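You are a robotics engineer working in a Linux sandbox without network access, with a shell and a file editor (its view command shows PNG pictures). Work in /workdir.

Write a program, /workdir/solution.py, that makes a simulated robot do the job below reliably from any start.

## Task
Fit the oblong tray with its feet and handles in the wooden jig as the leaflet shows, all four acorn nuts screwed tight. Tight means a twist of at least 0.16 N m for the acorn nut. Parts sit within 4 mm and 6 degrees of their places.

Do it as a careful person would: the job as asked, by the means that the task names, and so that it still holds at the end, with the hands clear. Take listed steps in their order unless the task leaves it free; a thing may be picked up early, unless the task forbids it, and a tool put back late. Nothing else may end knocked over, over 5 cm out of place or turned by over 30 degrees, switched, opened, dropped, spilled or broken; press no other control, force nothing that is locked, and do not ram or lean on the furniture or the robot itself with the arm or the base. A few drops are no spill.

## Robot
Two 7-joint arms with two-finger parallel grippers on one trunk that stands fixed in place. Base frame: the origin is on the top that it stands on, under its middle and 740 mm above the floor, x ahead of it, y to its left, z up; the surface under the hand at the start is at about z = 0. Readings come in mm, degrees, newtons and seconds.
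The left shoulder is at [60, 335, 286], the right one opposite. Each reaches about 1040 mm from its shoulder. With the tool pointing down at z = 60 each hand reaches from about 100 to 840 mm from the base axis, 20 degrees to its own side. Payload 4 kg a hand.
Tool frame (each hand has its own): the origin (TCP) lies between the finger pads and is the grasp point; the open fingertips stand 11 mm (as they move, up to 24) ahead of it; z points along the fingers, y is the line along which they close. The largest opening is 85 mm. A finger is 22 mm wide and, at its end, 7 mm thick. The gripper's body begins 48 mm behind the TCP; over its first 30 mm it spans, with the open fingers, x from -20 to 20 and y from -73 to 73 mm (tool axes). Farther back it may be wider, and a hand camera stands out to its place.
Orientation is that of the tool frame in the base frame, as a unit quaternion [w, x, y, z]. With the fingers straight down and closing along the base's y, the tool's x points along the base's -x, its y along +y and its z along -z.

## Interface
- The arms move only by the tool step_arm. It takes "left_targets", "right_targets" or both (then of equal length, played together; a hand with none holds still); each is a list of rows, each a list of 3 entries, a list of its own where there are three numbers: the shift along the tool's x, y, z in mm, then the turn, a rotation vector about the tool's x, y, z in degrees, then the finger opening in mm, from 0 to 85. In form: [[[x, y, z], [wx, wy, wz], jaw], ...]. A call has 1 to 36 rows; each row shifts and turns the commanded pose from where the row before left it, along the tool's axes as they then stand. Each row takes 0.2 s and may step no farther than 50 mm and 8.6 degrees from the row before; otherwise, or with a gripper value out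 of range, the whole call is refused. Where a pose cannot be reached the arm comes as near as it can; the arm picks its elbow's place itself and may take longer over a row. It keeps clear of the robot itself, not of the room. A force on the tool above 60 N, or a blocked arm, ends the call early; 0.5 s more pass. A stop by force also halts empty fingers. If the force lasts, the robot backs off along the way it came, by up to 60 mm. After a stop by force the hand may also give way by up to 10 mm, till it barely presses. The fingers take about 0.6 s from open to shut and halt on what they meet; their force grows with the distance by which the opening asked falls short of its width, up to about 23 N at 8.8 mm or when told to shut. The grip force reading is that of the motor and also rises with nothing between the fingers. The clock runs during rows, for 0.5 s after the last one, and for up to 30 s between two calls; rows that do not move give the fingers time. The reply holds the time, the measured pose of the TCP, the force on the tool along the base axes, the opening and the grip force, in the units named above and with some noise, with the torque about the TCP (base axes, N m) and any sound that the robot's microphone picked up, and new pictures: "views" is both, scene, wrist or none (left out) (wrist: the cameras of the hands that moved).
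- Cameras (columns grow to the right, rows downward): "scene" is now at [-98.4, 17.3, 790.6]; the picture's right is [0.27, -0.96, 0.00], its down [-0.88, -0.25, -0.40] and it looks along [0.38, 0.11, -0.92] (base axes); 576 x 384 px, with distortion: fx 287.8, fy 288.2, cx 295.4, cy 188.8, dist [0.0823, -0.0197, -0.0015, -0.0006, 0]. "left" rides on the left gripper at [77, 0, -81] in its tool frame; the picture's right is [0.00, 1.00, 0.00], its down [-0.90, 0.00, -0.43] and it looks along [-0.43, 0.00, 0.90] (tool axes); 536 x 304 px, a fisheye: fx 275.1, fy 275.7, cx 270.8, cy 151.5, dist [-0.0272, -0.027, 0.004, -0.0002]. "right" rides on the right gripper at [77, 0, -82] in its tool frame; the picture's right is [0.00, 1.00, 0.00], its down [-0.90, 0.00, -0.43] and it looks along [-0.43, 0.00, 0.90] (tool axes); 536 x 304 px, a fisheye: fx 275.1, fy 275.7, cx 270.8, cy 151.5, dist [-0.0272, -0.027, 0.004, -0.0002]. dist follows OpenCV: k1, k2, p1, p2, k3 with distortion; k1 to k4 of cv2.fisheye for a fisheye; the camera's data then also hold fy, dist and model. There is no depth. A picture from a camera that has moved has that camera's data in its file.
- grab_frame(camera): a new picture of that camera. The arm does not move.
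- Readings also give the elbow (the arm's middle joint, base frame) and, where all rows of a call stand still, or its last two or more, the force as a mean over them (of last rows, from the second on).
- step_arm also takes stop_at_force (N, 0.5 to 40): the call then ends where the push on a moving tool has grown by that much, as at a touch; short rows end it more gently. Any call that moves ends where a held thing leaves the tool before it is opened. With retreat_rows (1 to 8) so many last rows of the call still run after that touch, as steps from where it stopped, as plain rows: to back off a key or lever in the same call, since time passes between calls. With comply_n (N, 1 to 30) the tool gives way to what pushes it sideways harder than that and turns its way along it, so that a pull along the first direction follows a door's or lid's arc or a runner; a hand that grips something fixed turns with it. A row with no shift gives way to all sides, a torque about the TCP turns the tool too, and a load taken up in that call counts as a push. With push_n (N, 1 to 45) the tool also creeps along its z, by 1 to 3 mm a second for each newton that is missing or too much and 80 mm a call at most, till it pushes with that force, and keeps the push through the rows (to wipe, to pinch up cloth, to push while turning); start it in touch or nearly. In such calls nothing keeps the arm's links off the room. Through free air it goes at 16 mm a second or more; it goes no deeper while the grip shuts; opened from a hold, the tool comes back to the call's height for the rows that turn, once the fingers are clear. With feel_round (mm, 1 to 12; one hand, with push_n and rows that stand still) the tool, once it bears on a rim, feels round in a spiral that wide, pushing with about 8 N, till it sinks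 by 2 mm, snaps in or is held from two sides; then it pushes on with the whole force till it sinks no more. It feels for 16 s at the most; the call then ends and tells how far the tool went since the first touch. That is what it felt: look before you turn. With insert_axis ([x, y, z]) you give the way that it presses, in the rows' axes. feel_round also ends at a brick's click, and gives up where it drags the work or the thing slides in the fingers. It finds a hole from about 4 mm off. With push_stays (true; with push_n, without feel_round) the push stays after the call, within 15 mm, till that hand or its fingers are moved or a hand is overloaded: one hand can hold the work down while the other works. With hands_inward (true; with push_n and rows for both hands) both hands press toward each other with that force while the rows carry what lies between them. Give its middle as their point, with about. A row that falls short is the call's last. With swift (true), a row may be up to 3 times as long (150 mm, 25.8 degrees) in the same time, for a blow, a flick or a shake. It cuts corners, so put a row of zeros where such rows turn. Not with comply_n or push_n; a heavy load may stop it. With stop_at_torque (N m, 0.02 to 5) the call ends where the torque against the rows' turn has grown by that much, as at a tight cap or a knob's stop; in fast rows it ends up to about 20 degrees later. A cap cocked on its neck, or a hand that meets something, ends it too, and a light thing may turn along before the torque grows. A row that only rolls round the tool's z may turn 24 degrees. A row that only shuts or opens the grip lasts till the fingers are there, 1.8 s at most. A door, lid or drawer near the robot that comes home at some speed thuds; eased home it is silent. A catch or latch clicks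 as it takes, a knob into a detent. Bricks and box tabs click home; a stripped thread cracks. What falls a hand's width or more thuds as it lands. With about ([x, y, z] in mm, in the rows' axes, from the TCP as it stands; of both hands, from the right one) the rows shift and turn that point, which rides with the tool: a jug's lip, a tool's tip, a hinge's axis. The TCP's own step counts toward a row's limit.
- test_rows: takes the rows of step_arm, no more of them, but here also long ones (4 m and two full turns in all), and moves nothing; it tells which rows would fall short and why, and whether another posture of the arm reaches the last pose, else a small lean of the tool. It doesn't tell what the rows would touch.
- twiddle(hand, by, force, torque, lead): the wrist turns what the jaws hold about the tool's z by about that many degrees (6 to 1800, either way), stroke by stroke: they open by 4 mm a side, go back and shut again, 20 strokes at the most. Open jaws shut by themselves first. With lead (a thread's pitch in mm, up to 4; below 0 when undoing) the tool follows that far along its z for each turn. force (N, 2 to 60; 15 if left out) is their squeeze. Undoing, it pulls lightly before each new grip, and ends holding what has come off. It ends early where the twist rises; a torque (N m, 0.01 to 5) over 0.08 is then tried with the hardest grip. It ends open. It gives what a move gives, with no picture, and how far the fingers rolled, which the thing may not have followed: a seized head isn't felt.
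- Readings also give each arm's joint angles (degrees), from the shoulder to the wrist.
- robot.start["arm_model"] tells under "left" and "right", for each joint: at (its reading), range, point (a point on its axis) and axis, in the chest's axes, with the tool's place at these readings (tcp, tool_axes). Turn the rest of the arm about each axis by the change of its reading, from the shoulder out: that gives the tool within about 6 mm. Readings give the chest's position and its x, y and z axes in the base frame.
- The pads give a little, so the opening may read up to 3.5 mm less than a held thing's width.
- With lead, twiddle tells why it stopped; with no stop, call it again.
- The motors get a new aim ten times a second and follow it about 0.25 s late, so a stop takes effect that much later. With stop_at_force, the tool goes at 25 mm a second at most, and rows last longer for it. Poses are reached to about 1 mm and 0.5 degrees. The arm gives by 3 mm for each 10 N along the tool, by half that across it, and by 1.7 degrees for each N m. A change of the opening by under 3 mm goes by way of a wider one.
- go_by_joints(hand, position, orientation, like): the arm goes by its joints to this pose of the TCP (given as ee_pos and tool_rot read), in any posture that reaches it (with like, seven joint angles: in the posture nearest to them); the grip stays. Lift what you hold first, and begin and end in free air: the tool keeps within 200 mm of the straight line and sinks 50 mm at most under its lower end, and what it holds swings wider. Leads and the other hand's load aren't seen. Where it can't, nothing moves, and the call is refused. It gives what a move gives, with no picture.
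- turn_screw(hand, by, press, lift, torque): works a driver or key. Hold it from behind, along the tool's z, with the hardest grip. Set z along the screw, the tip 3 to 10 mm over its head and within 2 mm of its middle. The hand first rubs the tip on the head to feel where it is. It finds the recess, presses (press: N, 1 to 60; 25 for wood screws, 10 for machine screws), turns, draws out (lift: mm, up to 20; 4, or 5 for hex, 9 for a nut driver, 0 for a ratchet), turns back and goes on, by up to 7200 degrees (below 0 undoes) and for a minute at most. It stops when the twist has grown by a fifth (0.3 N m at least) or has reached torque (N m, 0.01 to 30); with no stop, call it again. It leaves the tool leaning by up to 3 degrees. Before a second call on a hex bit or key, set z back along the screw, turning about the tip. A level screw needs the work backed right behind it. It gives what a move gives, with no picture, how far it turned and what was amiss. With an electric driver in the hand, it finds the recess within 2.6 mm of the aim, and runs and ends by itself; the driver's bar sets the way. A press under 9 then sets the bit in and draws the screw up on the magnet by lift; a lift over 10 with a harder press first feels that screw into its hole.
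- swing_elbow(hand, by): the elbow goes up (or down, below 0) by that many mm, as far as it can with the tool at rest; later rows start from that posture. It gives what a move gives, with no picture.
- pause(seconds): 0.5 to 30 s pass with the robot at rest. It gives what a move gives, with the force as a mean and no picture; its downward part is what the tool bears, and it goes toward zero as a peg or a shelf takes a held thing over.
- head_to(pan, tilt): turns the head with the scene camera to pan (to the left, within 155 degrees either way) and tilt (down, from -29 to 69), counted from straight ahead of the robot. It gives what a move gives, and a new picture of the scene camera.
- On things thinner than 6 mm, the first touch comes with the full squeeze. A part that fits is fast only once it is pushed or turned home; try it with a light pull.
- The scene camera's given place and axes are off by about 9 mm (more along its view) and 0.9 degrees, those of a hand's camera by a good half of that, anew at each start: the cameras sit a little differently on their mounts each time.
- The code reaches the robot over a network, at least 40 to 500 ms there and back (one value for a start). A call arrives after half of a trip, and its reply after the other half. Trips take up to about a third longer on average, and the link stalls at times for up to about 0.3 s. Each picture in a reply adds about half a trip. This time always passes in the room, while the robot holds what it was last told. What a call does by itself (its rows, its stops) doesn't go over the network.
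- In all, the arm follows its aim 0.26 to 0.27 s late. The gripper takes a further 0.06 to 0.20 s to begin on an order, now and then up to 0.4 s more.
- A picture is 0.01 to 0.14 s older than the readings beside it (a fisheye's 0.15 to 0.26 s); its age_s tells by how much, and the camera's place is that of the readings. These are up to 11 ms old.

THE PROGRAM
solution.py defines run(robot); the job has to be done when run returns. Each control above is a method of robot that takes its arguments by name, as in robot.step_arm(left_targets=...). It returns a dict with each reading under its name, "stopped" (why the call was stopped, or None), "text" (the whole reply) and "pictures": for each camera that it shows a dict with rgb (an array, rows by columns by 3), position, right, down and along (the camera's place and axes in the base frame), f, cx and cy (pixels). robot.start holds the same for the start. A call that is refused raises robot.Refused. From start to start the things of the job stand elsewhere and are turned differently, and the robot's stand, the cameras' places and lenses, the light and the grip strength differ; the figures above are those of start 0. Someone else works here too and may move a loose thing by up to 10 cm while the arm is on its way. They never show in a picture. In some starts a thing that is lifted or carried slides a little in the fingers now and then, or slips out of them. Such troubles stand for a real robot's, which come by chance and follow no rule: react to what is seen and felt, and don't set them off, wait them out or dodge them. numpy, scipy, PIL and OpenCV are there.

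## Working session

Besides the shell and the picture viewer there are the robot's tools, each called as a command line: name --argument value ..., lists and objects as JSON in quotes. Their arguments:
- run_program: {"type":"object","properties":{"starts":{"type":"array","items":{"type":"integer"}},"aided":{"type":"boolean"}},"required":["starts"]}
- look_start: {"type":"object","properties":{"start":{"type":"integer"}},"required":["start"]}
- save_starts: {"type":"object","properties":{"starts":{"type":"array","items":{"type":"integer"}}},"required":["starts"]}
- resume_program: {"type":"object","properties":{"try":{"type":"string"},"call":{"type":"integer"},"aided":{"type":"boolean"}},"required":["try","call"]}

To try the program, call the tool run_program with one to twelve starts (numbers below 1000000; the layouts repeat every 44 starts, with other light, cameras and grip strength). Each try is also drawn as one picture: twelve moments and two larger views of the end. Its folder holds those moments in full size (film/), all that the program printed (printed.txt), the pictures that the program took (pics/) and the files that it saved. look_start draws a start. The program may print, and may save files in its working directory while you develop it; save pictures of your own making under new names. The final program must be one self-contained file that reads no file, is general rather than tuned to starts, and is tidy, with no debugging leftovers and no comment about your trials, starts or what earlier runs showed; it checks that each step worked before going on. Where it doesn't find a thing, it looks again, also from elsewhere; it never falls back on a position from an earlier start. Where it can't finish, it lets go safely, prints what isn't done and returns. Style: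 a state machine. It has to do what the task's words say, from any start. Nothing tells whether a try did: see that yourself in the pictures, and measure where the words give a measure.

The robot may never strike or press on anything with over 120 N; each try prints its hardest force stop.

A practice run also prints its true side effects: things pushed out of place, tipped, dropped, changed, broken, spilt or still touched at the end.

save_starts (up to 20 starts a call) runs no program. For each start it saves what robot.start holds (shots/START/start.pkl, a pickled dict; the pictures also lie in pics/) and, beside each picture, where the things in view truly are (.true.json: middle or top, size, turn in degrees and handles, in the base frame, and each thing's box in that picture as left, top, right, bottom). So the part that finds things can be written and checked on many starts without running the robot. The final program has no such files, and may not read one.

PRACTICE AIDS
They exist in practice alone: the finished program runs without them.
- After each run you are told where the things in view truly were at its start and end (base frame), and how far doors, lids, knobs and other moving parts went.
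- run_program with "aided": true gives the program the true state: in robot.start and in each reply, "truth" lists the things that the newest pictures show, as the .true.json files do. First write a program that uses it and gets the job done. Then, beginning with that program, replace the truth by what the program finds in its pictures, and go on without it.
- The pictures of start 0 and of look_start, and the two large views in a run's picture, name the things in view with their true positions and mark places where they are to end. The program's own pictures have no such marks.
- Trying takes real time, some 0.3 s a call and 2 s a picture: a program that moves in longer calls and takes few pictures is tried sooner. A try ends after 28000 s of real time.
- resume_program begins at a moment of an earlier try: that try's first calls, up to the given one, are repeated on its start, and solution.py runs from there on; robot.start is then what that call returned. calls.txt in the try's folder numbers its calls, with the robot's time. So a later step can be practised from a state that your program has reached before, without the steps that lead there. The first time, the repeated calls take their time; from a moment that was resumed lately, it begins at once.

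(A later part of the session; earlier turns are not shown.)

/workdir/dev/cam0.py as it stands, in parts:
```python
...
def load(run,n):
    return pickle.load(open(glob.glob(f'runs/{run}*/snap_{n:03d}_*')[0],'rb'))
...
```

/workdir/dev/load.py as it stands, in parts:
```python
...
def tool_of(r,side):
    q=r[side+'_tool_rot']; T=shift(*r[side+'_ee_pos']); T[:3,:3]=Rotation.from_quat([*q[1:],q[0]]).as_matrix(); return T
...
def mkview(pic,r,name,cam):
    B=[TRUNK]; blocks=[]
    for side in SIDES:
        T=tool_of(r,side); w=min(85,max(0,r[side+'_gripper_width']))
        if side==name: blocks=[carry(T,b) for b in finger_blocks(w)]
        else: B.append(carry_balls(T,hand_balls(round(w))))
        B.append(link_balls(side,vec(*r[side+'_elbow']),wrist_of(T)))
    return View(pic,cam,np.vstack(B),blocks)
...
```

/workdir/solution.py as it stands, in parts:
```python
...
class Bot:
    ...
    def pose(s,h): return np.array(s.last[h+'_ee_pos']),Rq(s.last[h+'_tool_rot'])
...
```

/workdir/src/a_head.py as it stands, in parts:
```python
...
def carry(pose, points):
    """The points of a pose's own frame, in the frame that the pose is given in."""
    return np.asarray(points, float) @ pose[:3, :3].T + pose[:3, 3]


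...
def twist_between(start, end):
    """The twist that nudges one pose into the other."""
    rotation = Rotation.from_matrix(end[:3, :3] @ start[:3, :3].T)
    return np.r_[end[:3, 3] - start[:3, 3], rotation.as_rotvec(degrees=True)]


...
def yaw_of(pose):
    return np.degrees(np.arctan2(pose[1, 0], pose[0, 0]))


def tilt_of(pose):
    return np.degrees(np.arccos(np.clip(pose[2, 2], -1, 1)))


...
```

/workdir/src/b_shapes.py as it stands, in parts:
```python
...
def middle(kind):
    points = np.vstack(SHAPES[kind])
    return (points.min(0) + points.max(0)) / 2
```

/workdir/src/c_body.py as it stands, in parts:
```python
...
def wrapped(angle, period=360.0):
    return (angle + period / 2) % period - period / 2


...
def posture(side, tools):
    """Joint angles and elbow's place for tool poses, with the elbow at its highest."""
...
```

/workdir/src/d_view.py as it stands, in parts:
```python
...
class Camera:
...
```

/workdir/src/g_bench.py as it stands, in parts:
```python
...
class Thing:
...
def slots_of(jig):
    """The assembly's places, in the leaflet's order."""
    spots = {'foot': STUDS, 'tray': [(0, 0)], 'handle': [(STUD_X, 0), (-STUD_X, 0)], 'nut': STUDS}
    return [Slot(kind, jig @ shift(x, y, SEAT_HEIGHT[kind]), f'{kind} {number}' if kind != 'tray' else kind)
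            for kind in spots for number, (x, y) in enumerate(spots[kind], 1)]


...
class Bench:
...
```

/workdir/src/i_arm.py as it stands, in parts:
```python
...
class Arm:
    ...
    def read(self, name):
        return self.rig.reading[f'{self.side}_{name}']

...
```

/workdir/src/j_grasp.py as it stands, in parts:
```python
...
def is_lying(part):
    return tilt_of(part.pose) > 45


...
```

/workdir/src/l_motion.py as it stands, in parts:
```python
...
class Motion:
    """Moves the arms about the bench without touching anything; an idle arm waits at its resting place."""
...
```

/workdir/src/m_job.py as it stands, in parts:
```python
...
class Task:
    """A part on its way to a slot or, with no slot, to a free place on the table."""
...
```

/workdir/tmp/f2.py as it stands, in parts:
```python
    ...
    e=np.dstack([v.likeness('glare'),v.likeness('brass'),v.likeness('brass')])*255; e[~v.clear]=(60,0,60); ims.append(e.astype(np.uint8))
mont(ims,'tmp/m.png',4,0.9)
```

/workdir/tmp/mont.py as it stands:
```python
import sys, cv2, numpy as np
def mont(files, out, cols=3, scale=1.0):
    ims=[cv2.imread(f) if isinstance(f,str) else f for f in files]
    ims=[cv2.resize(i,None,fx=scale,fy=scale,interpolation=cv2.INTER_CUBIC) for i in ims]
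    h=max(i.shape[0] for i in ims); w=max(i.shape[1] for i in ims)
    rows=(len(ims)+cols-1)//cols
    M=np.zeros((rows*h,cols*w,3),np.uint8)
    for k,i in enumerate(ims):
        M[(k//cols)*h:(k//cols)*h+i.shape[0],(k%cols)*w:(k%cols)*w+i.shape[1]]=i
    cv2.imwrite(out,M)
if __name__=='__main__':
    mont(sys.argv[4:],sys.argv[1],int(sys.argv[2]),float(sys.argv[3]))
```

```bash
                elif hint in self.bench.loose and hint.quality < WELL_SEEN:
                    self.notice(self.motion.visit(carry(hint.pose, middle(hint.kind))))
                if hint.quality >= WELL_SEEN:
                    return
        if hint in self.bench.loose:
            self.bench.loose.remove(hint)

    def measure_tray(self, tray):
        """The loose tray's pose, from one view if it lies flat on the table and from two if it doesn't."""
        target = carry(tray.pose, middle('tray'))
        views = [self.motion.visit(target, (290, 350, 420))]
        found = search(views[0], 'tray', cells_near(target, 170))
        if not found or found.match < 0.6 or apart(found.pose, self.bench.jig) < 220:
            views.append(self.motion.visit(target, (290, 350, 420)))
            starts = [tray.pose] + ([shift(z=z) @ found.pose for z in (0, 50)] if found else [])
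            found = max((fit('tray', start, views, (20, 20, 20, 6, 6, 6), (24, 16, 10, 6, 4, 3, 2, 1.5)) for start in starts),
                        key=lambda found: found.match)
        if found.match > 0.45:
            tray.pose, tray.quality = found.pose, 1.0

    def find(self):
        """Looks for a part of the kind that is needed next."""
        self.hunt = self.hunt or self.places_to_look(self.stage)
        for _ in self.hunt:
            if any(part.quality >= WELL_SEEN and part.tries < MOST_TRIES for part in self.bench.loose if part.kind == self.stage):
                return self.choose
        print(f'no {self.stage} within reach is to be found')
        return None

    # ---- deciding what comes next

    def choose(self):
        """Picks the next slot in the leaflet's order and a part for it."""
        bench = self.bench
        slot = next((slot for slot in bench.slots if not slot.done), None)
        if (slot and slot.kind) != self.stage:
            return self.inspect
        if not slot or slot.tries >= MOST_TRIES:
            return None
        if slot.filled:
            self.task = Task(None, slot)
            return self.screw
        for part in self.in_the_way() if slot.kind == 'tray' else []:
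            if self.take_on(part, None):
                return self.approach
        parts = [part for part in bench.loose if part.kind == slot.kind and part.quality >= WELL_SEEN and part.tries < MOST_TRIES]
        parts.sort(key=lambda part: apart(part.pose, slot.pose) + 150 * part.tries - 1000 * part.set_aside)
        for goal in (slot, None):
            for part in parts:
                if self.take_on(part, goal):
                    return self.approach
        for part in parts:
            part.tries += 2
        return self.find

    def in_the_way(self):
        """The small parts that the tray would hit or cover once it is in the jig."""
        return [part for part in self.bench.loose if part.kind != 'tray' and part.quality >= WELL_SEEN and part.tries < 3
                and not part.set_aside and np.min(tray_radius(self.bench.jig, carry(part.pose, (
                    [(0, -20, 0), (0, 20, 0)] if part.kind == 'handle' else [middle(part.kind)])))) < 1.42]

    def take_on(self, part, slot):
        """Plans a part's way to a slot, or with no slot to a free place; returns whether there is one."""
        if slot:
            if part.kind != 'tray' and (is_lying(part) or part.pose[2, 3] > 5):
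                return False
            goals = equivalents(part.kind, slot.pose @ shift(z=THREAD * (part.kind == 'nut')))
            transfer = self.motion.plan(part, goals, part.kind == 'nut', np.inf if part.set_aside or part.kind == 'tray' else 1)
        else:
            goals = self.motion.free_places(part.kind, place(part.pose), [part])
            transfer = self.motion.plan(part, goals) if len(goals) else None
        if transfer:
            self.task = Task(part, slot, transfer, self.rig.arms[SIDES.index(transfer.side)])
        return bool(transfer)

    # ---- picking up

    def approach(self):
        """Brings the open hand near the part and looks whether it is where it was thought to be."""
        task, part = self.task, self.task.part
        kind, lying, before = part.kind, is_lying(part), part.pose
        self.hunt = None
        part.tries += 1
        hover = part.pose @ task.transfer.grasp @ shift(z=-HOVER)
        self.motion.go(task.arm, hover, holds_of(kind, lying).opening)
        view = self.rig.look(task.arm.side)
        if kind == 'tray':
            found = fit('tray', part.pose, [view], (6, 6, 0, 0, 0, 2), (12, 8, 5, 3, 2, 1.5), axes=part.pose)
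            part.pose, part.quality = (found.pose, 1.0) if found.match > 0.4 else (part.pose, 0.0)
        else:
            part.quality = min(part.quality, WELL_SEEN - 0.1)
            self.notice(view, place(part.pose))
        if part not in self.bench.loose or part.quality < WELL_SEEN or (part.kind, is_lying(part)) != (kind, lying):
            return self.choose
        part.pose = min(equivalents(kind, part.pose) if not lying else [part.pose], key=lambda pose: gap(pose, before)[1])
        distance, angle = gap(part.pose, before)
        return self.grasp if distance < 5 and angle < 8 else self.choose

    def grasp(self):
        """Closes the fingers on the part, notes how it sits in them, and lifts it."""
        arm, part = self.task.arm, self.task.part
        holds = holds_of(part.kind, is_lying(part))
        tool = part.pose @ self.task.transfer.grasp
        arm.move(tool @ shift(z=-42))
        arm.move(tool @ shift(z=-12), 4, stop_at_force=4)
        arm.glide(tool, 2, stop_at_force=4)
        if gap(arm.tool, tool)[0] > 3.5:
            raise Mishap(f'the fingers have met something beside the {part.kind}')
        arm.grip(0)
        if not max(1.2, holds.width - 3) < arm.width < holds.width + 3.5:
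            raise Mishap(f'the fingers have missed the {part.kind}')
        pose = part.pose
        if part.kind != 'tray':
            found = fit(part.kind, pose, [self.rig.look(arm.side)], (3, 3, 0, 0, 0, 6), (7, 4, 3, 2, 1.5))
            pose = found.pose if found.match > 0.45 else pose
        arm.load = Load(part.kind, inverse(arm.tool) @ pose, arm.width)
        self.bench.loose.remove(part)
        arm.move(shift(z=12) @ arm.aim, 4)
        return self.carry

    # ---- putting in

    def carry(self):
        """Takes the part to just over its goal, and makes sure of how it sits in the fingers there."""
        task, arm = self.task, self.task.arm
        kind, goal = arm.load.kind, task.transfer.goal
        above = shift(z=CATCH[kind] + 16 if task.slot else 25) @ goal
        self.motion.go(arm, above @ inverse(arm.load.pose))
        if kind == 'tray' and task.slot:
            return self.line_up_tray
        if kind != 'tray' and self.has_slid(arm) and task.slot:
            raise Mishap(f'the {kind} has slid in the fingers')
        return self.seat if task.slot else self.set_down

    def has_slid(self, arm):
        """Looks at the part in the fingers, and takes up its new pose if it has moved in them."""
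        view = self.rig.look(arm.side)
        before = arm.tool @ arm.load.pose
        level = upright(0, 0, 0, yaw_of(arm.tool @ turn(z=90)) - 90)
        found = fit(arm.load.kind, before, [view], (3, 0.5, 3, 1, 5, 3), (12, 8, 5, 3, 2, 1.5), axes=level)
        corners = np.vstack(SHAPES[arm.load.kind])
        moved = np.linalg.norm(view.lens.project(carry(found.pose, corners)) - view.lens.project(carry(before, corners)), axis=1)
        slid = found.match > 0.5 and moved.mean() > 3.5
        if slid:
            arm.load.pose = inverse(arm.tool) @ found.pose
        return slid

    def line_up_tray(self):
        """Measures the tray's holes with the free hand's camera and brings them over the studs."""
        arm, goal = self.task.arm, self.task.transfer.goal
        viewer, view = self.rig.other(arm), None
        for height in (32, 24, 20, 20, 20, 20):
            view = self.rig.look(viewer.side) if view else self.motion.visit(carry(goal, (0, 0, 32)), (240, 290, 340))
            outline = fit('tray', arm.tool @ arm.load.pose, [view], (6, 6, 6, 4, 4, 3), (16, 10, 6, 4, 3, 2, 1.5), axes=goal)
            holes = fit('holes', outline.pose, [view], (2, 2, 1.5, 0.6, 0.6, 1), (4, 3, 2, 1.5, 1.5), axes=goal)
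            if holes.match * holes.seen < 0.4:
                view = None
                continue
            change = gap(holes.pose, arm.tool @ arm.load.pose)
            arm.load.pose = inverse(arm.tool) @ holes.pose
            arm.move(shift(z=height) @ goal @ inverse(arm.load.pose), 4)
            if height < 30 and change[0] < 1.2 and change[1] < 0.8:
                return self.seat
        raise Mishap("the tray's holes can't be lined up")

    def seat(self):
        """Lowers the part into its slot, feeling round where it catches."""
        task, arm = self.task, self.task.arm
        kind, goal = arm.load.kind, task.transfer.goal
        tool = goal @ inverse(arm.load.pose)

        def lower():
            height = (arm.tool @ arm.load.pose)[2, 3] - goal[2, 3]
            arm.glide(shift(z=-height - 3) @ arm.aim, 0.7, stop_at_force=2.5)
            return (arm.tool @ arm.load.pose)[2, 3] - goal[2, 3]

        for height in (9, 5.5, 3) if kind != 'tray' else (3,):
            arm.move(shift(z=CATCH[kind] + height) @ tool, 3)
        height = lower()
        for radius in (1.2, 2.2):
            if PLAY[kind] < height < CATCH[kind] + 3:
                self.feel_round(arm, shift(z=height) @ goal, radius)
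                height = lower()
        if -2.2 < height <= PLAY[kind]:
            return self.release
        task.slot.tries += 1
        task.misses += 1
        arm.move(shift(z=CATCH[kind] + 16 - height) @ arm.aim, 2)
        if task.misses > 1:
            raise Mishap(f'the {task.slot.name} does not go in')
        return self.carry

    def feel_round(self, arm, centre, radius):
        """Presses the held part down lightly and moves it round in a widening spiral, with a little waggle."""
        waggle = 2.5 if arm.load.kind == 'foot' else 0.4
        poses = [shift(*radius * min(1, n / 16) * vec(np.cos(n * np.pi / 4), np.sin(n * np.pi / 4)))
                 @ centre @ turn(z=waggle * np.sin(n * np.pi / 6)) @ inverse(arm.load.pose) for n in range(1, 25)]
        arm.play(poses + [centre @ inverse(arm.load.pose)] * 3, push_n=3, insert_axis=(-arm.aim[2, :3]).round(4).tolist())

    def let_go(self, arm, opening):
        arm.grip(opening)
        arm.load = None
        arm.move(arm.aim @ shift(z=-40), 6)

    def release(self):
        """Lets go of a part that is in, and looks whether it stays there."""
        arm, slot = self.task.arm, self.task.slot
        if slot.kind == 'nut':
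            pivot = arm.tool @ arm.load.pose
            arm.play([shift(z=-angle / 360) @ turned_about(pivot, angle) @ arm.aim for angle in np.linspace(0, FIRST_TURN, 7)[1:]])
        self.let_go(arm, holds_of(slot.kind, False).release)
        slot.filled = self.confirm(slot, self.rig.look(arm.side))
        if not slot.filled:
            slot.tries += 1
            self.bench.loose.append(Thing(slot.kind, self.task.transfer.goal))
            raise Mishap(f'the {slot.name} has not stayed in its place')
        return self.choose

    def set_down(self):
        """Stands the part on the table, to be picked up afresh."""
        arm, part, goal = self.task.arm, self.task.part, self.task.transfer.goal
        tool = goal @ inverse(arm.load.pose)
        arm.move(shift(z=16) @ tool, 5)
        arm.glide(shift(z=-12) @ tool, 1.2, stop_at_force=2.5)
        part.pose, part.set_aside = upright(*place(arm.tool @ arm.load.pose)[:2], 0, yaw_of(goal)), True
        part.quality = WELL_SEEN if part.kind != 'tray' else 0.0
        self.bench.loose.append(part)
        self.let_go(arm, max(holds_of(part.kind, False).release, arm.width + 12))
        return self.choose

    # ---- checking

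    def shows(self, view, slot):
        """Whether the view shows the part in its slot."""
        poses = [slot.pose] + [slot.pose @ shift(z=THREAD)] * (slot.kind == 'nut' and not slot.tight)
        for pose in poses:
            found = fit(slot.kind, pose, [view], (2, 2, 0, 0, 0, 2), (5, 3, 2, 1.5))
            distance, angle = gap(found.pose, pose)
            if found.match > 0.45 and found.seen > 0.3 and distance < 2.8 and angle < 5:
                return True
        return False

    def confirm(self, slot, view):
        """Whether the part is in its slot, by that view or by up to two more from other sides."""
        target, distances = carry(slot.pose, middle(slot.kind)), (290, 350) if slot.kind == 'tray' else (200, 250, 300)
        with suppress(NoWay):
            return self.shows(view, slot) or any(self.shows(self.motion.visit(target, distances), slot) for _ in range(2))
        return False

    def inspect(self):
        """Looks over the step that has just been done, before the next one covers it."""
        view = self.motion.visit(carry(self.bench.jig, (0, 0, 40)), (270, 320, 380))
        for slot in self.bench.slots:
            if slot.kind == self.stage and slot.filled and slot.kind != 'tray' and not self.confirm(slot, view):
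                slot.filled = slot.tight = False
                slot.tries += 1
                self.bench.loose.append(Thing(slot.kind, slot.pose))
                raise Mishap(f'the {slot.name} is no longer in its place')
        self.notice(view)
        self.stage, self.hunt = next((slot.kind for slot in self.bench.slots if not slot.done), None), None
        return self.choose

    # ---- screwing

    def screw(self):
        """Runs a nut down its stud in short strokes beside the handle, and tightens it."""
        slot = self.task.slot
        slot.tries += 1
        options = [(cost + 0.6 * arm.resting, arm, start, angle) for arm in self.rig.arms
                   for cost, start, angle in strokes(self.motion.space(arm, [slot]), slot.pose, arm.aim)]
        for _, arm, start, angle in sorted(options, key=lambda option: option[0])[:8]:
            with suppress(NoWay):
                self.motion.go(arm, start @ shift(z=-40), STROKE_OPENING + 3)
                if arm.manages([start, start @ turn(z=angle / 2), start @ turn(z=angle)]):
                    break
        else:
            raise Mishap(f'no hand can turn the {slot.name}')
        self.task.arm = arm
        arm.move(start @ shift(z=-26), 6)
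        arm.move(start @ shift(z=-12), 3, stop_at_force=4)
        arm.move(start, 2, stop_at_force=4)
        self.run_down(arm, start, angle)
        slot.tight = self.tighten(arm, start)
        self.let_go(arm, STROKE_OPENING)
        if not slot.tight:
            raise Mishap(f'the {slot.name} is not tight yet')
        return self.choose

    def run_down(self, arm, start, angle):
        """Turns the nut until it resists."""
        end = start @ shift(z=angle / 360) @ turn(z=angle)
        for _ in range(int(1.6 * THREAD * 360 / angle / 3)):
            poses, jaws = [], []
            for before in (arm.aim, end, end):
                back, onward = line(before, start, 20, 23.9), line(start, end, 20, 23.9)
                poses += [before, *back, start, *onward]
                jaws += [STROKE_OPENING] * (1 + len(back)) + [0] * (1 + len(onward))
            stop = arm.play(poses, jaws, stop_at_torque=0.12)
            if abs(arm.width - holds_of('nut', False).width) > 3 and arm.jaw == 0 and not stop:
                self.task.slot.filled = False
                raise Mishap(f'the {self.task.slot.name} has come off its stud')
            if stop:
                return
        raise Mishap(f'the {self.task.slot.name} does not get any tighter')

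    def tighten(self, arm, start):
        """Twists the nut with the full grip until the fingers slide round it; returns whether the twist was enough."""
        twists = []
        for _ in range(6):
            arm.grip(STROKE_OPENING)
            arm.play(line(arm.aim, start, 20, 23.9))
            self.rig.call('pause', seconds=0.5)
            idle = np.dot(arm.read('wrist_torque'), start[:3, 2])
            arm.grip(0)
            arm.play(line(start, start @ turn(z=40), 20, 5))
            twists.append(idle - np.dot(arm.read('wrist_torque'), start[:3, 2]))
            if len(twists) > 1 and min(twists[-2:]) > TIGHT:
                return True
        return False

    # ---- when something has gone wrong

    def recover(self):
        """Frees the hands: a part that is still held is set down, one that has fallen is looked for."""
        if not self.bench or not self.bench.slots:
            return self.survey
        self.hunt = None
        for arm in self.rig.arms:
            if arm.load and not arm.holding:
                pose = arm.tool @ arm.load.pose
                self.bench.loose.append(Thing(arm.load.kind, upright(*place(pose)[:2], self.bench.level(place(pose)), yaw_of(pose))))
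                arm.load = None
            if not arm.load and arm.tool[2, 3] < 110:
                arm.grip(max(arm.jaw, min(OPEN, arm.width + 11)))
                arm.glide(arm.aim @ shift(z=-40), 5)
        arm = next((arm for arm in self.rig.arms if arm.load), None)
        if not arm:
            return self.choose
        goals = self.motion.free_places(arm.load.kind, place(arm.tool))
        if not len(goals):
            return None
        tools = goals @ inverse(arm.load.pose)
        costs = place_costs(self.motion.space(arm), tools, round(arm.width + 12)) + swing(tools, arm.aim)
        self.task.misses += 1
        goal = goals[np.argsort(costs)[max(0, self.task.misses - 3) % len(goals)]]
        self.task.slot, self.task.transfer.goal = None, goal
        return self.carry

    def finish(self):
        """Lets go of anything still held, takes the hands clear and tells what isn't done."""
        for arm in self.rig.arms:
            with suppress(Mishap):
                if arm.load:
                    arm.glide(shift(z=-arm.aim[2, 3]) @ arm.aim, 3, stop_at_force=3)
                    self.let_go(arm, min(OPEN, arm.width + 12))
            with suppress(Mishap):
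                if self.motion:
                    self.motion.rest(arm)
        undone = [slot.name for slot in self.bench.slots if not slot.done] if self.bench and self.bench.slots else ['everything']
        print('not done: ' + ', '.join(undone) if undone else 'the tray is fitted and its four nuts are tight')


def run(robot):
    Job(robot).run()
E
sed -i 's/^import itertools$/import itertools\nfrom contextlib import suppress/' src/a_head.py
sed -i "s/upright(340,330\*OUTWARD/upright(340,260*OUTWARD/" dev/load.py
ls runs/024_start0 runs/024_start0/pics | head -30; head -5 runs/024_start0/calls.txt | cut -c1-300; df -h /workdir | tail -1
```

```text
runs/024_start0:
calls.txt
film
film.png
pics
printed.txt
solution.py

runs/024_start0/pics:
000_left.json
000_left.png
000_right.json
000_right.png
000_scene.json
000_scene.png
1 3.6 s step_arm
2 6.0 s step_arm
3 9.8 s go_by_joints
4 13.3 s step_arm
5 15.0 s pause
/dev/vda        252G  1.8G   80G   3% /
```

```bash
cd /workdir; cat > dev/wrap.py <<'E'


# ================================================================ development wrapper
import pickle as _pk, time as _tm, traceback as _tb, base64 as _b64, zlib as _zl, builtins as _bi
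np.set_printoptions(precision=1, suppress=True, linewidth=200)
_S = dict(calls=0, looks=0, state='', truth=None, job=None)
_KIND = {'tray foot': 'foot', 'oblong tray': 'tray', 'tray handle': 'handle', 'acorn nut': 'nut', 'leaflet': 'leaflet'}
def _ps(P): return f"({P[0,3]:.1f} {P[1,3]:.1f} {P[2,3]:.1f} y{yaw_of(P):.1f} t{tilt_of(P):.1f})"
def _true(kind, pose):
    c = carry(pose, middle(kind)); T = [t for t in (_S['truth'] or []) if _KIND.get(t['name']) == kind]
    if not T: return ''
    t = min(T, key=lambda t: np.linalg.norm(vec(*t['centre']) - c)); e = c - t['centre']
    return f" err[{e[0]:.1f} {e[1]:.1f} {e[2]:.1f} y{wrapped(yaw_of(pose) - t['yaw'], dict(SYMMETRY, leaflet=360)[kind]) * (kind != 'nut'):.1f} T{t['tilt']} z{t['foot_top_z'][0]:.0f}]"
_call0 = Rig.call
def _call(self, control, **a):
    _S['calls'] += 1
    r = _call0(self, control, **a)
    if r.get('truth') and control == 'grab_frame': _S['truth'] = r['truth']
    odd = {k: v for k, v in r.items() if not k.startswith(('left_', 'right_', 'chest', 'stopped')) and k not in ('taken', 'text', 'time', 'truth', 'pictures', 'head pan, tilt', 'arm_model')}
    if control == 'test_rows': odd = {k: v for k, v in odd.items() if 'fall short' in k}
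    if r.get('stopped') and not ('stop_at_force' in a and 'changed by as much' in r['stopped']): odd['STOP'] = r['stopped']
    if odd: print(f"      #{_S['calls']} {control}", str(odd)[:330])
    if control == 'swing_elbow': print('      swing', a, 'now off', np.linalg.norm(posture(a['hand'], self.arms[SIDES.index(a['hand'])].tool)[1] - r[a['hand'] + '_elbow']).round())
    return r
Rig.call = _call
_look0 = Rig.look
def _look(self, name):
    v = _look0(self, name); j = _S['job']
    pic = dict(v.picture); pic['rgb'] = cv2.imencode('.png', pic['rgb'])[1]
    b = j.bench
    d = dict(pic=pic, name=name, last={k: x for k, x in self.reading.items() if k not in ('pictures', 'arm_model', 'text', 'truth')}, truth=_S['truth'], state=_S['state'],
             wood=v.camera.wood, mount=v.camera.mount, call=_S['calls'], load={a.side: (a.load.kind, a.load.pose) for a in self.arms if a.load},
             bench=b and dict(top=b.top.astype(np.float16), jig=b.jig, leaflet=b.leaflet, wall=b.wall, loose=[(p.kind, p.pose, p.quality) for p in b.loose], filled=[s.filled for s in b.slots]))
    open(f"look_{_S['looks']:03d}.pkl", 'wb').write(_zl.compress(_pk.dumps(d), 1)); v.number = _S['looks']; _S['looks'] += 1
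    return v
Rig.look = _look
_fit0 = fit
def fit(kind, pose, views, *a, **k):
    f = _fit0(kind, pose, views, *a, **k)
    import sys; who = sys._getframe(1).f_code.co_name
    if who != 'identify':
        print(f"      fit {who} L{getattr(views[0], 'number', '')} {kind} {_ps(f.pose)} m{f.match:.2f} s{f.seen:.2f} d{twist_between(pose, f.pose)}" + (_true('tray' if kind == 'holes' else kind, f.pose) if kind != 'jig' else ''))
    return f
_cal0 = calibrate
def calibrate(jig, views):
    p, m = _cal0(jig, views); print('      calibrate', _ps(jig), '->', _ps(p), np.round(np.array(m) * 100).astype(int), {k: c.mount.round(2).tolist() for k, c in _S['job'].rig.cameras.items()}); return p, m
_spot0 = spot
def spot(view, *a):
    S = _spot0(view, *a)
    if _S['state'] != 'measure_jig' or not view.lens.fisheye:
        print(f"      spot L{getattr(view, 'number', '')}", ' | '.join(f"{s.kind}{'-lying' if is_lying(s) else ''} q{s.quality:.2f} ({s.pose[0,3]:.0f} {s.pose[1,3]:.0f} {s.pose[2,3]:.0f})" + _true(s.kind, s.pose) for s in S))
    return S
_glide0 = Arm.glide
def _glide(self, end, step=20.0, **o):
    r = _glide0(self, end, step, **o); j = _S['job']
    if 'stop_at_force' in o and self.load and j.task.transfer:
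        print(f"      lowered: off goal {twist_between(j.task.transfer.goal, self.tool @ self.load.pose)} F{self.read('force')} w{self.width} {'touch' if r else 'free'}")
    return r
Arm.glide = _glide
_play0 = Arm.play
def _play(self, poses, jaws=None, **o):
    r = _play0(self, poses, jaws, **o)
    if _S['state'] == 'screw' and self.jaw == 0: print(f"      stroke T{self.read('wrist_torque')} F{self.read('force')} w{self.width} g{self.read('gripper_force')}")
    return r
Arm.play = _play
_take0 = Job.take_on
def _take(self, part, slot):
    r = _take0(self, part, slot); t = self.task and self.task.transfer
    print(f"      plan {part.kind} {_ps(part.pose)} q{part.quality:.2f} -> {slot and slot.name}: " + (f"{t.side} cost {t.cost:.1f} skew {t.skew:.1f} goal {_ps(t.goal)}" if r else 'NONE'))
    return r
Job.take_on = _take
def _state(name):
    f = getattr(Job, name)
    def g(self):
        _S['state'] = name
        print(f"[{self.rig.reading['time']:.0f}s #{_S['calls']} cpu{_tm.process_time():.0f}] {name}", flush=True)
        if self.bench and self.bench.slots:
            keep = dict(bench=self.bench, cameras=self.rig.cameras, stage=self.stage, state=name, looks=self.motion.looks, task=self.task and {**vars(self.task), 'arm': self.task.arm and self.task.arm.side},
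                        arms=[{k: v for k, v in vars(a).items() if k != 'rig'} for a in self.rig.arms], reading={k: x for k, x in self.rig.reading.items() if k not in ('pictures', 'arm_model', 'text', 'truth')})
            open(f"state_{_S['calls']:04d}_{name}.pkl", 'wb').write(_zl.compress(_dumps(keep), 1))
        if _STOP(self, name): return None
        r = f(self)
        if name == 'measure_jig':
            for p in self.bench.loose: print(f"      loose {p.kind} {_ps(p.pose)} q{p.quality:.2f}")
            print('      leaflet', _ps(self.bench.leaflet), 'wall', _ps(self.bench.wall))
        return r
    setattr(Job, name, g)
class _P(_pk.Pickler):
    def persistent_id(self, o): return o.__name__ if isinstance(o, type) and o.__name__ in ('Bench', 'Thing', 'Slot', 'Load', 'Transfer', 'Camera') else None
class _U(_pk.Unpickler):
    def persistent_load(self, n): return globals()[n]
def _dumps(o):
    import io; f = io.BytesIO(); _P(f).dump(o); return f.getvalue()
for _n in 'survey measure_jig find choose approach grasp carry line_up_tray seat release set_down inspect screw recover'.split(): _state(_n)
def _STOP(job, name): return False
_RESUME = None
def run(robot):
    if _RESUME:
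        import io; k = _U(io.BytesIO(_zl.decompress(_b64.b64decode(_RESUME)))).load(); _S['calls'] = _RESUME_CALL
        robot.start = {**k['reading'], **robot.start, 'pictures': {}}
    job = _S['job'] = Job(robot)
    if _RESUME:
        job.bench, job.rig.cameras, job.stage = k['bench'], k['cameras'], k['stage']; job.motion = Motion(job.rig, job.bench); job.motion.looks = k['looks']
        for a, v in zip(job.rig.arms, k['arms']): vars(a).update(v)
        if k['task']: job.task = Task(**{**k['task'], 'arm': k['task']['arm'] and job.rig.arms[SIDES.index(k['task']['arm'])]})
        job.survey = getattr(job, k['state'])
    try: job.run()
    except Exception: print('CRASH', _tb.format_exc())
    print(f"END {job.rig.reading['time']:.0f}s calls {_S['calls']} looks {_S['looks']} cpu {_tm.process_time():.0f} mishaps {job.mishaps}")
E
cat > build.py <<'E'
"""build.py final | dev [extra python] | resume RUNDIR CALL [extra python]"""
import glob, sys, base64, shutil, time, os
src = ''.join(open(f).read() for f in sorted(glob.glob('/workdir/src/[a-z]_*.py')))
mode = sys.argv[1]
if mode != 'final':
    src += open('/workdir/dev/wrap.py').read()
    extra = sys.argv[2:]
    if mode == 'resume':
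        f = sorted(glob.glob(f'/workdir/runs/{extra[0]}/state_{int(extra[1]):04d}_*'), key=os.path.getmtime)[0]; print(f)
        src += f"\n_RESUME = {base64.b64encode(open(f,'rb').read())!r}\n_RESUME_CALL = {int(extra[1])}\n"; extra = extra[2:]
    for e in extra: src += '\n' + (open(e).read() if e.endswith('.py') else e) + '\n'
compile(src, 'solution.py', 'exec'); open('/workdir/solution.py', 'w').write(src)
shutil.copytree('/workdir/src', f'/workdir/bak/src_{time.strftime("%d_%H%M%S")}')
print(len(src.splitlines()), 'lines')
E
cat >> dev/load.py <<'E'
import zlib
def look(run,n,final_mount=True):
    D=_g.glob(f'/workdir/runs/{run}*')[0]; d=pickle.loads(zlib.decompress(open(f'{D}/look_{n:03d}.pkl','rb').read()))
    d['pic']['rgb']=cv2.imdecode(d['pic']['rgb'],1); mount=d['mount']
    if final_mount and not mount.any():
        st=sorted(_g.glob(f'{D}/state_*'))
        if st: mount=state(st[0])['cameras'][d['name']].mount
    v=mkview(d['pic'],d['last'],d['name'],Camera(d['wood'],mount)); v.d=d; v.truth=d['truth']; v.number=n
    if d['name']!='scene': v.tool=tool_of(d['last'],d['name'])
    if d['bench']:
        B=d['bench']; v.bench=Bench(B['top'].astype(float),B['jig'],B['leaflet'],B['wall'],[Thing(*p) for p in B['loose']],slots_of(B['jig']))
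        for s,f in zip(v.bench.slots,B['filled']): s.filled=f
    return v
class _U(pickle.Unpickler):
    def persistent_load(self,n): return globals()[n]
def state(f):
    import io; return _U(io.BytesIO(zlib.decompress(open(f,'rb').read()))).load()
E
cat > tmp/looks.py <<'E'
exec(open('dev/load.py').read())
import sys
cols=int(sys.argv[1]); sc=float(sys.argv[2]); ims=[]
for a in sys.argv[3:]:
    r,n=a.split(':')
    for k in n.split(','):
        for j in (range(int(k.split('-')[0]),int(k.split('-')[1])+1) if '-' in k else [int(k)]):
            v=look(r,j); im=(255*(v.picture['rgb'][...,::-1]/255.)**0.8).astype(np.uint8).copy(); cv2.putText(im,f"{r} L{j} {v.d['state']} {v.d['name']}",(5,15),0,0.5,(0,255,0)); ims.append(im)
mont(ims,'tmp/m.png',cols,sc)
E
python3 build.py dev "def _STOP(job, name): return job.stage != 'foot' or sum(s.filled for s in job.bench.slots) >= 2 if job.bench else False"; python3 -m pyflakes solution.py 2>&1 | head
```

```text
2050 lines
python3.13: No module named pyflakes
```

run_program --starts '[0,1]' --aided true

```text
start 0: the program ran to its end; ended at 198 s after 134 calls; force stops 0; side effects: none; picture: runs/025_start0/film.png
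truly, at the start (base frame, mm): tray foot middle [242.0, 104.0, 24.0], turned -92.0 degrees; tray foot middle [261.0, 17.0, 24.0], turned 95.0 degrees; tray foot middle [348.0, -113.0, 24.0], turned -56.0 degrees; tray foot middle [526.0, -305.0, 24.0], turned 172.0 degrees; oblong tray middle [326.0, 377.0, 12.0], turned 25.0 degrees; tray handle middle [105.0, -205.0, 25.0], turned -114.0 degrees; tray handle middle [208.0, -333.0, 25.0], turned 89.0 degrees; acorn nut middle [520.0, -188.0, 15.0], turned -7.0 degrees; acorn nut middle [257.0, -146.0, 15.0], turned 94.0 degrees; acorn nut middle [532.0, -20.0, 15.0], turned -94.0 degrees; acorn nut middle [516.0, -109.0, 15.0], turned -133.0 degrees; leaflet middle [717.0, 136.0, 133.0], turned -88.0 degrees
truly, at the end (base frame, mm): tray foot middle [328.0, 152.0, 35.0], turned -90.0 degrees; tray foot middle [432.0, 152.0, 35.0], turned 90.0 degrees; tray foot middle [348.0, -113.0, 24.0], turned -56.0 degrees; tray foot middle [526.0, -305.0, 24.0], turned 172.0 degrees; oblong tray middle [326.0, 377.0, 12.0], turned 25.0 degrees; tray handle middle [105.0, -205.0, 25.0], turned -114.0 degrees; tray handle middle [208.0, -333.0, 25.0], turned 89.0 degrees; acorn nut middle [520.0, -188.0, 15.0], turned -7.0 degrees; acorn nut middle [257.0, -146.0, 15.0], turned 94.0 degrees; acorn nut middle [532.0, -20.0, 15.0], turned -94.0 degrees; acorn nut middle [516.0, -109.0, 15.0], turned -133.0 degrees
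 ] err[-1.2 0.7 -0.5 y-0.1 T0 z11]
[156s #106 cpu12] choose
      plan foot (259.9 16.5 0.0 y4.3 t0.0) q0.87 -> foot 2: right cost 0.2 skew 0.2 goal (431.2 152.1 11.0 y-0.0 t0.0)
[156s #107 cpu12] approach
      #109 step_arm {"right joints allow a turn about the tool's z of": [80.0, -360.0]}
      spot L21 foot q1.34 (260 17 0) err[-1.1 -0.2 -0.5 y1.6 T0 z0]
[160s #111 cpu13] grasp
      #112 step_arm {"right joints allow a turn about the tool's z of": [80.0, -360.0]}
      #113 step_arm {"right joints allow a turn about the tool's z of": [80.0, -360.0]}
      #114 step_arm {"right joints allow a turn about the tool's z of": [80.0, -360.0]}
      #115 step_arm {"right joints allow a turn about the tool's z of": [80.0, -360.0]}
      fit grasp L22 foot (258.6 15.9 0.0 y5.7 t0.0) m0.94 s0.50 d[-1.3 -1.   0.   0.   0.  -0.9] err[-0.4 -0.1 -0.5 y-0.3 T0 z0]
      #118 step_arm {"right joints allow a turn about the tool's z of": [80.0, -360.0]}
[170s #118 cpu13] carry
      #120 step_arm {"right joints allow a turn about the tool's z of": [60.0, -330.0]}
      fit has_slid L23 foot (430.3 153.5 35.0 y-0.2 t0.7) m0.89 s0.51 d[-0.3 -0.2  0.2  0.5  0.4 -0.3] err[-0.6 -0.7 -0.5 y-0.2 T0 z35]
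[174s #122 cpu13] seat
      #123 step_arm {"right joints allow a turn about the tool's z of": [70.0, -330.0]}
      #124 step_arm {"right joints allow a turn about the tool's z of": [70.0, -330.0]}
      #125 step_arm {"right joints allow a turn about the tool's z of": [70.0, -330.0]}
      #126 step_arm {"right joints allow a turn about the tool's z of": [70.0, -330.0]}
      lowered: off goal [-0.4 -0.8  4.5  0.1  0.   0.1] F[-0.8, 0.7, -0.5] w22.9 touch
      #127 step_arm {"right joints allow a turn about the tool's z of": [70.0, -330.0]}
      #128 step_arm {"right joints allow a turn about the tool's z of": [70.0, -330.0]}
      lowered: off goal [ 0.4 -0.6  0.1 -0.1 -0.1 -0.2] F[-1.2, 0.0, 0.0] w22.9 touch
[189s #128 cpu13] release
      #129 step_arm {"right joints allow a turn about the tool's z of": [70.0, -330.0]}
      #130 step_arm {"right joints allow a turn about the tool's z of": [60.0, -330.0]}
      fit shows L24 foot (431.2 151.9 11.0 y88.6 t0.0) m0.79 s1.00 d[-0.1 -0.2  0.   0.   0.  -1.4] err[-0.8 -0.1 -0.5 y-1.4 T0 z11]
[194s #132 cpu13] choose
      #134 step_arm {"right joints allow a turn about the tool's z of": [160.0, -190.0]}
not done: foot 3, foot 4, tray, handle 1, handle 2, nut 1, nut 2, nut 3, nut 4
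END 198s calls 134 looks 25 cpu 13 mishaps 0

start 1: the program ran to its end; ended at 225 s after 134 calls; force stops 0; side effects: none; picture: runs/025_start1/film.png
truly, at the start (base frame, mm): tray foot middle [419.0, 70.0, 24.0], turned 109.0 degrees; tray foot middle [332.0, -9.0, 24.0], turned 170.0 degrees; tray foot middle [502.0, -76.0, 24.0], turned 71.0 degrees; tray foot middle [122.0, 41.0, 24.0], turned -66.0 degrees; oblong tray middle [896.0, 149.0, 12.0], turned 19.0 degrees; tray handle middle [679.0, -128.0, 25.0], turned 80.0 degrees; tray handle middle [322.0, -80.0, 25.0], turned -91.0 degrees; acorn nut middle [667.0, 218.0, 15.0], turned 59.0 degrees; acorn nut middle [334.0, -221.0, 15.0], turned 162.0 degrees; acorn nut middle [424.0, -11.0, 15.0], turned -33.0 degrees; acorn nut middle [548.0, 118.0, 15.0], turned 137.0 degrees; leaflet middle [628.0, -308.0, 133.0], turned 178.0 degrees
truly, at the end (base frame, mm): tray foot middle [702.0, -32.0, 35.0], turned 90.0 degrees; tray foot middle [332.0, -9.0, 24.0], turned 170.0 degrees; tray foot middle [702.0, 72.0, 35.0], turned -180.0 degrees; tray foot middle [122.0, 41.0, 24.0], turned -66.0 degrees; oblong tray middle [896.0, 149.0, 12.0], turned 19.0 degrees; tray handle middle [679.0, -128.0, 25.0], turned 80.0 degrees; tray handle middle [322.0, -80.0, 25.0], turned -91.0 degrees; acorn nut middle [667.0, 218.0, 15.0], turned 59.0 degrees; acorn nut middle [334.0, -221.0, 15.0], turned 162.0 degrees; acorn nut middle [424.0, -11.0, 15.0], turned -33.0 degrees; acorn nut middle [548.0, 118.0, 15.0], turned 137.0 degrees
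ght cost 0.3 skew 0.2 goal (702.6 -32.6 11.0 y-0.0 t0.0)
[178s #107 cpu17] approach
      #109 step_arm {"right joints allow a turn about the tool's z of": [160.0, -290.0]}
      spot L21 foot q1.27 (420 69 0) err[0.7 -1.1 -0.5 y-0.9 T0 z0] | nut q1.27 (424 -12 0) err[0.3 -0.7 -0.5 y0.0 T0 z0] | nut-lying q0.31 (337 -16 12) err[-85.8 9.3 -3.1 y-0.0 T0 z0]
[183s #111 cpu17] grasp
      #112 step_arm {"right joints allow a turn about the tool's z of": [160.0, -290.0]}
      #113 step_arm {"right joints allow a turn about the tool's z of": [160.0, -290.0]}
      #114 step_arm {"right joints allow a turn about the tool's z of": [160.0, -290.0]}
      #115 step_arm {"right joints allow a turn about the tool's z of": [160.0, -290.0]}
      fit grasp L22 foot (419.7 69.6 0.0 y19.4 t0.0) m0.87 s0.51 d[0.  0.6 0.  0.  0.  1.3] err[0.7 -1.4 -0.5 y0.4 T0 z0]
      #118 step_arm {"right joints allow a turn about the tool's z of": [160.0, -290.0]}
[194s #118 cpu17] carry
      #120 step_arm {"right joints allow a turn about the tool's z of": [130.0, -250.0]}
      fit has_slid L23 foot (699.4 -33.0 29.0 y-0.1 t0.7) m0.85 s0.51 d[ 0.4  0.7  0.1  0.9  0.3 -0.4] err[0.6 -0.3 -0.5 y-0.1 T0 z29]
[199s #122 cpu18] seat
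      #123 step_arm {"right joints allow a turn about the tool's z of": [130.0, -250.0]}
      #124 step_arm {"right joints allow a turn about the tool's z of": [130.0, -250.0]}
      #125 step_arm {"right joints allow a turn about the tool's z of": [130.0, -250.0]}
      #126 step_arm {"right joints allow a turn about the tool's z of": [130.0, -250.0]}
      lowered: off goal [ 1.9  1.7  7.   0.2 -0.  -0.3] F[0.8, -0.3, -0.7] w23.0 touch
      #127 step_arm {"right joints allow a turn about the tool's z of": [130.0, -250.0]}
      #128 step_arm {"right joints allow a turn about the tool's z of": [130.0, -250.0]}
      lowered: off goal [ 0.  -0.4 -0.1 -0.2  0.1  0.2] F[-0.1, -0.3, 0.8] w23.0 touch
[214s #128 cpu18] release
      #129 step_arm {"right joints allow a turn about the tool's z of": [130.0, -250.0]}
      #130 step_arm {"right joints allow a turn about the tool's z of": [130.0, -250.0]}
      fit shows L24 foot (702.9 -32.7 11.0 y0.1 t0.0) m0.89 s1.00 d[ 0.3 -0.1  0.   0.   0.   0.1] err[0.9 -0.7 -0.5 y0.1 T0 z11]
[219s #132 cpu18] choose
      #134 step_arm {"right joints allow a turn about the tool's z of": [160.0, -190.0]}
not done: foot 3, foot 4, tray, handle 1, handle 2, nut 1, nut 2, nut 3, nut 4
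END 224s calls 134 looks 25 cpu 18 mishaps 0
```

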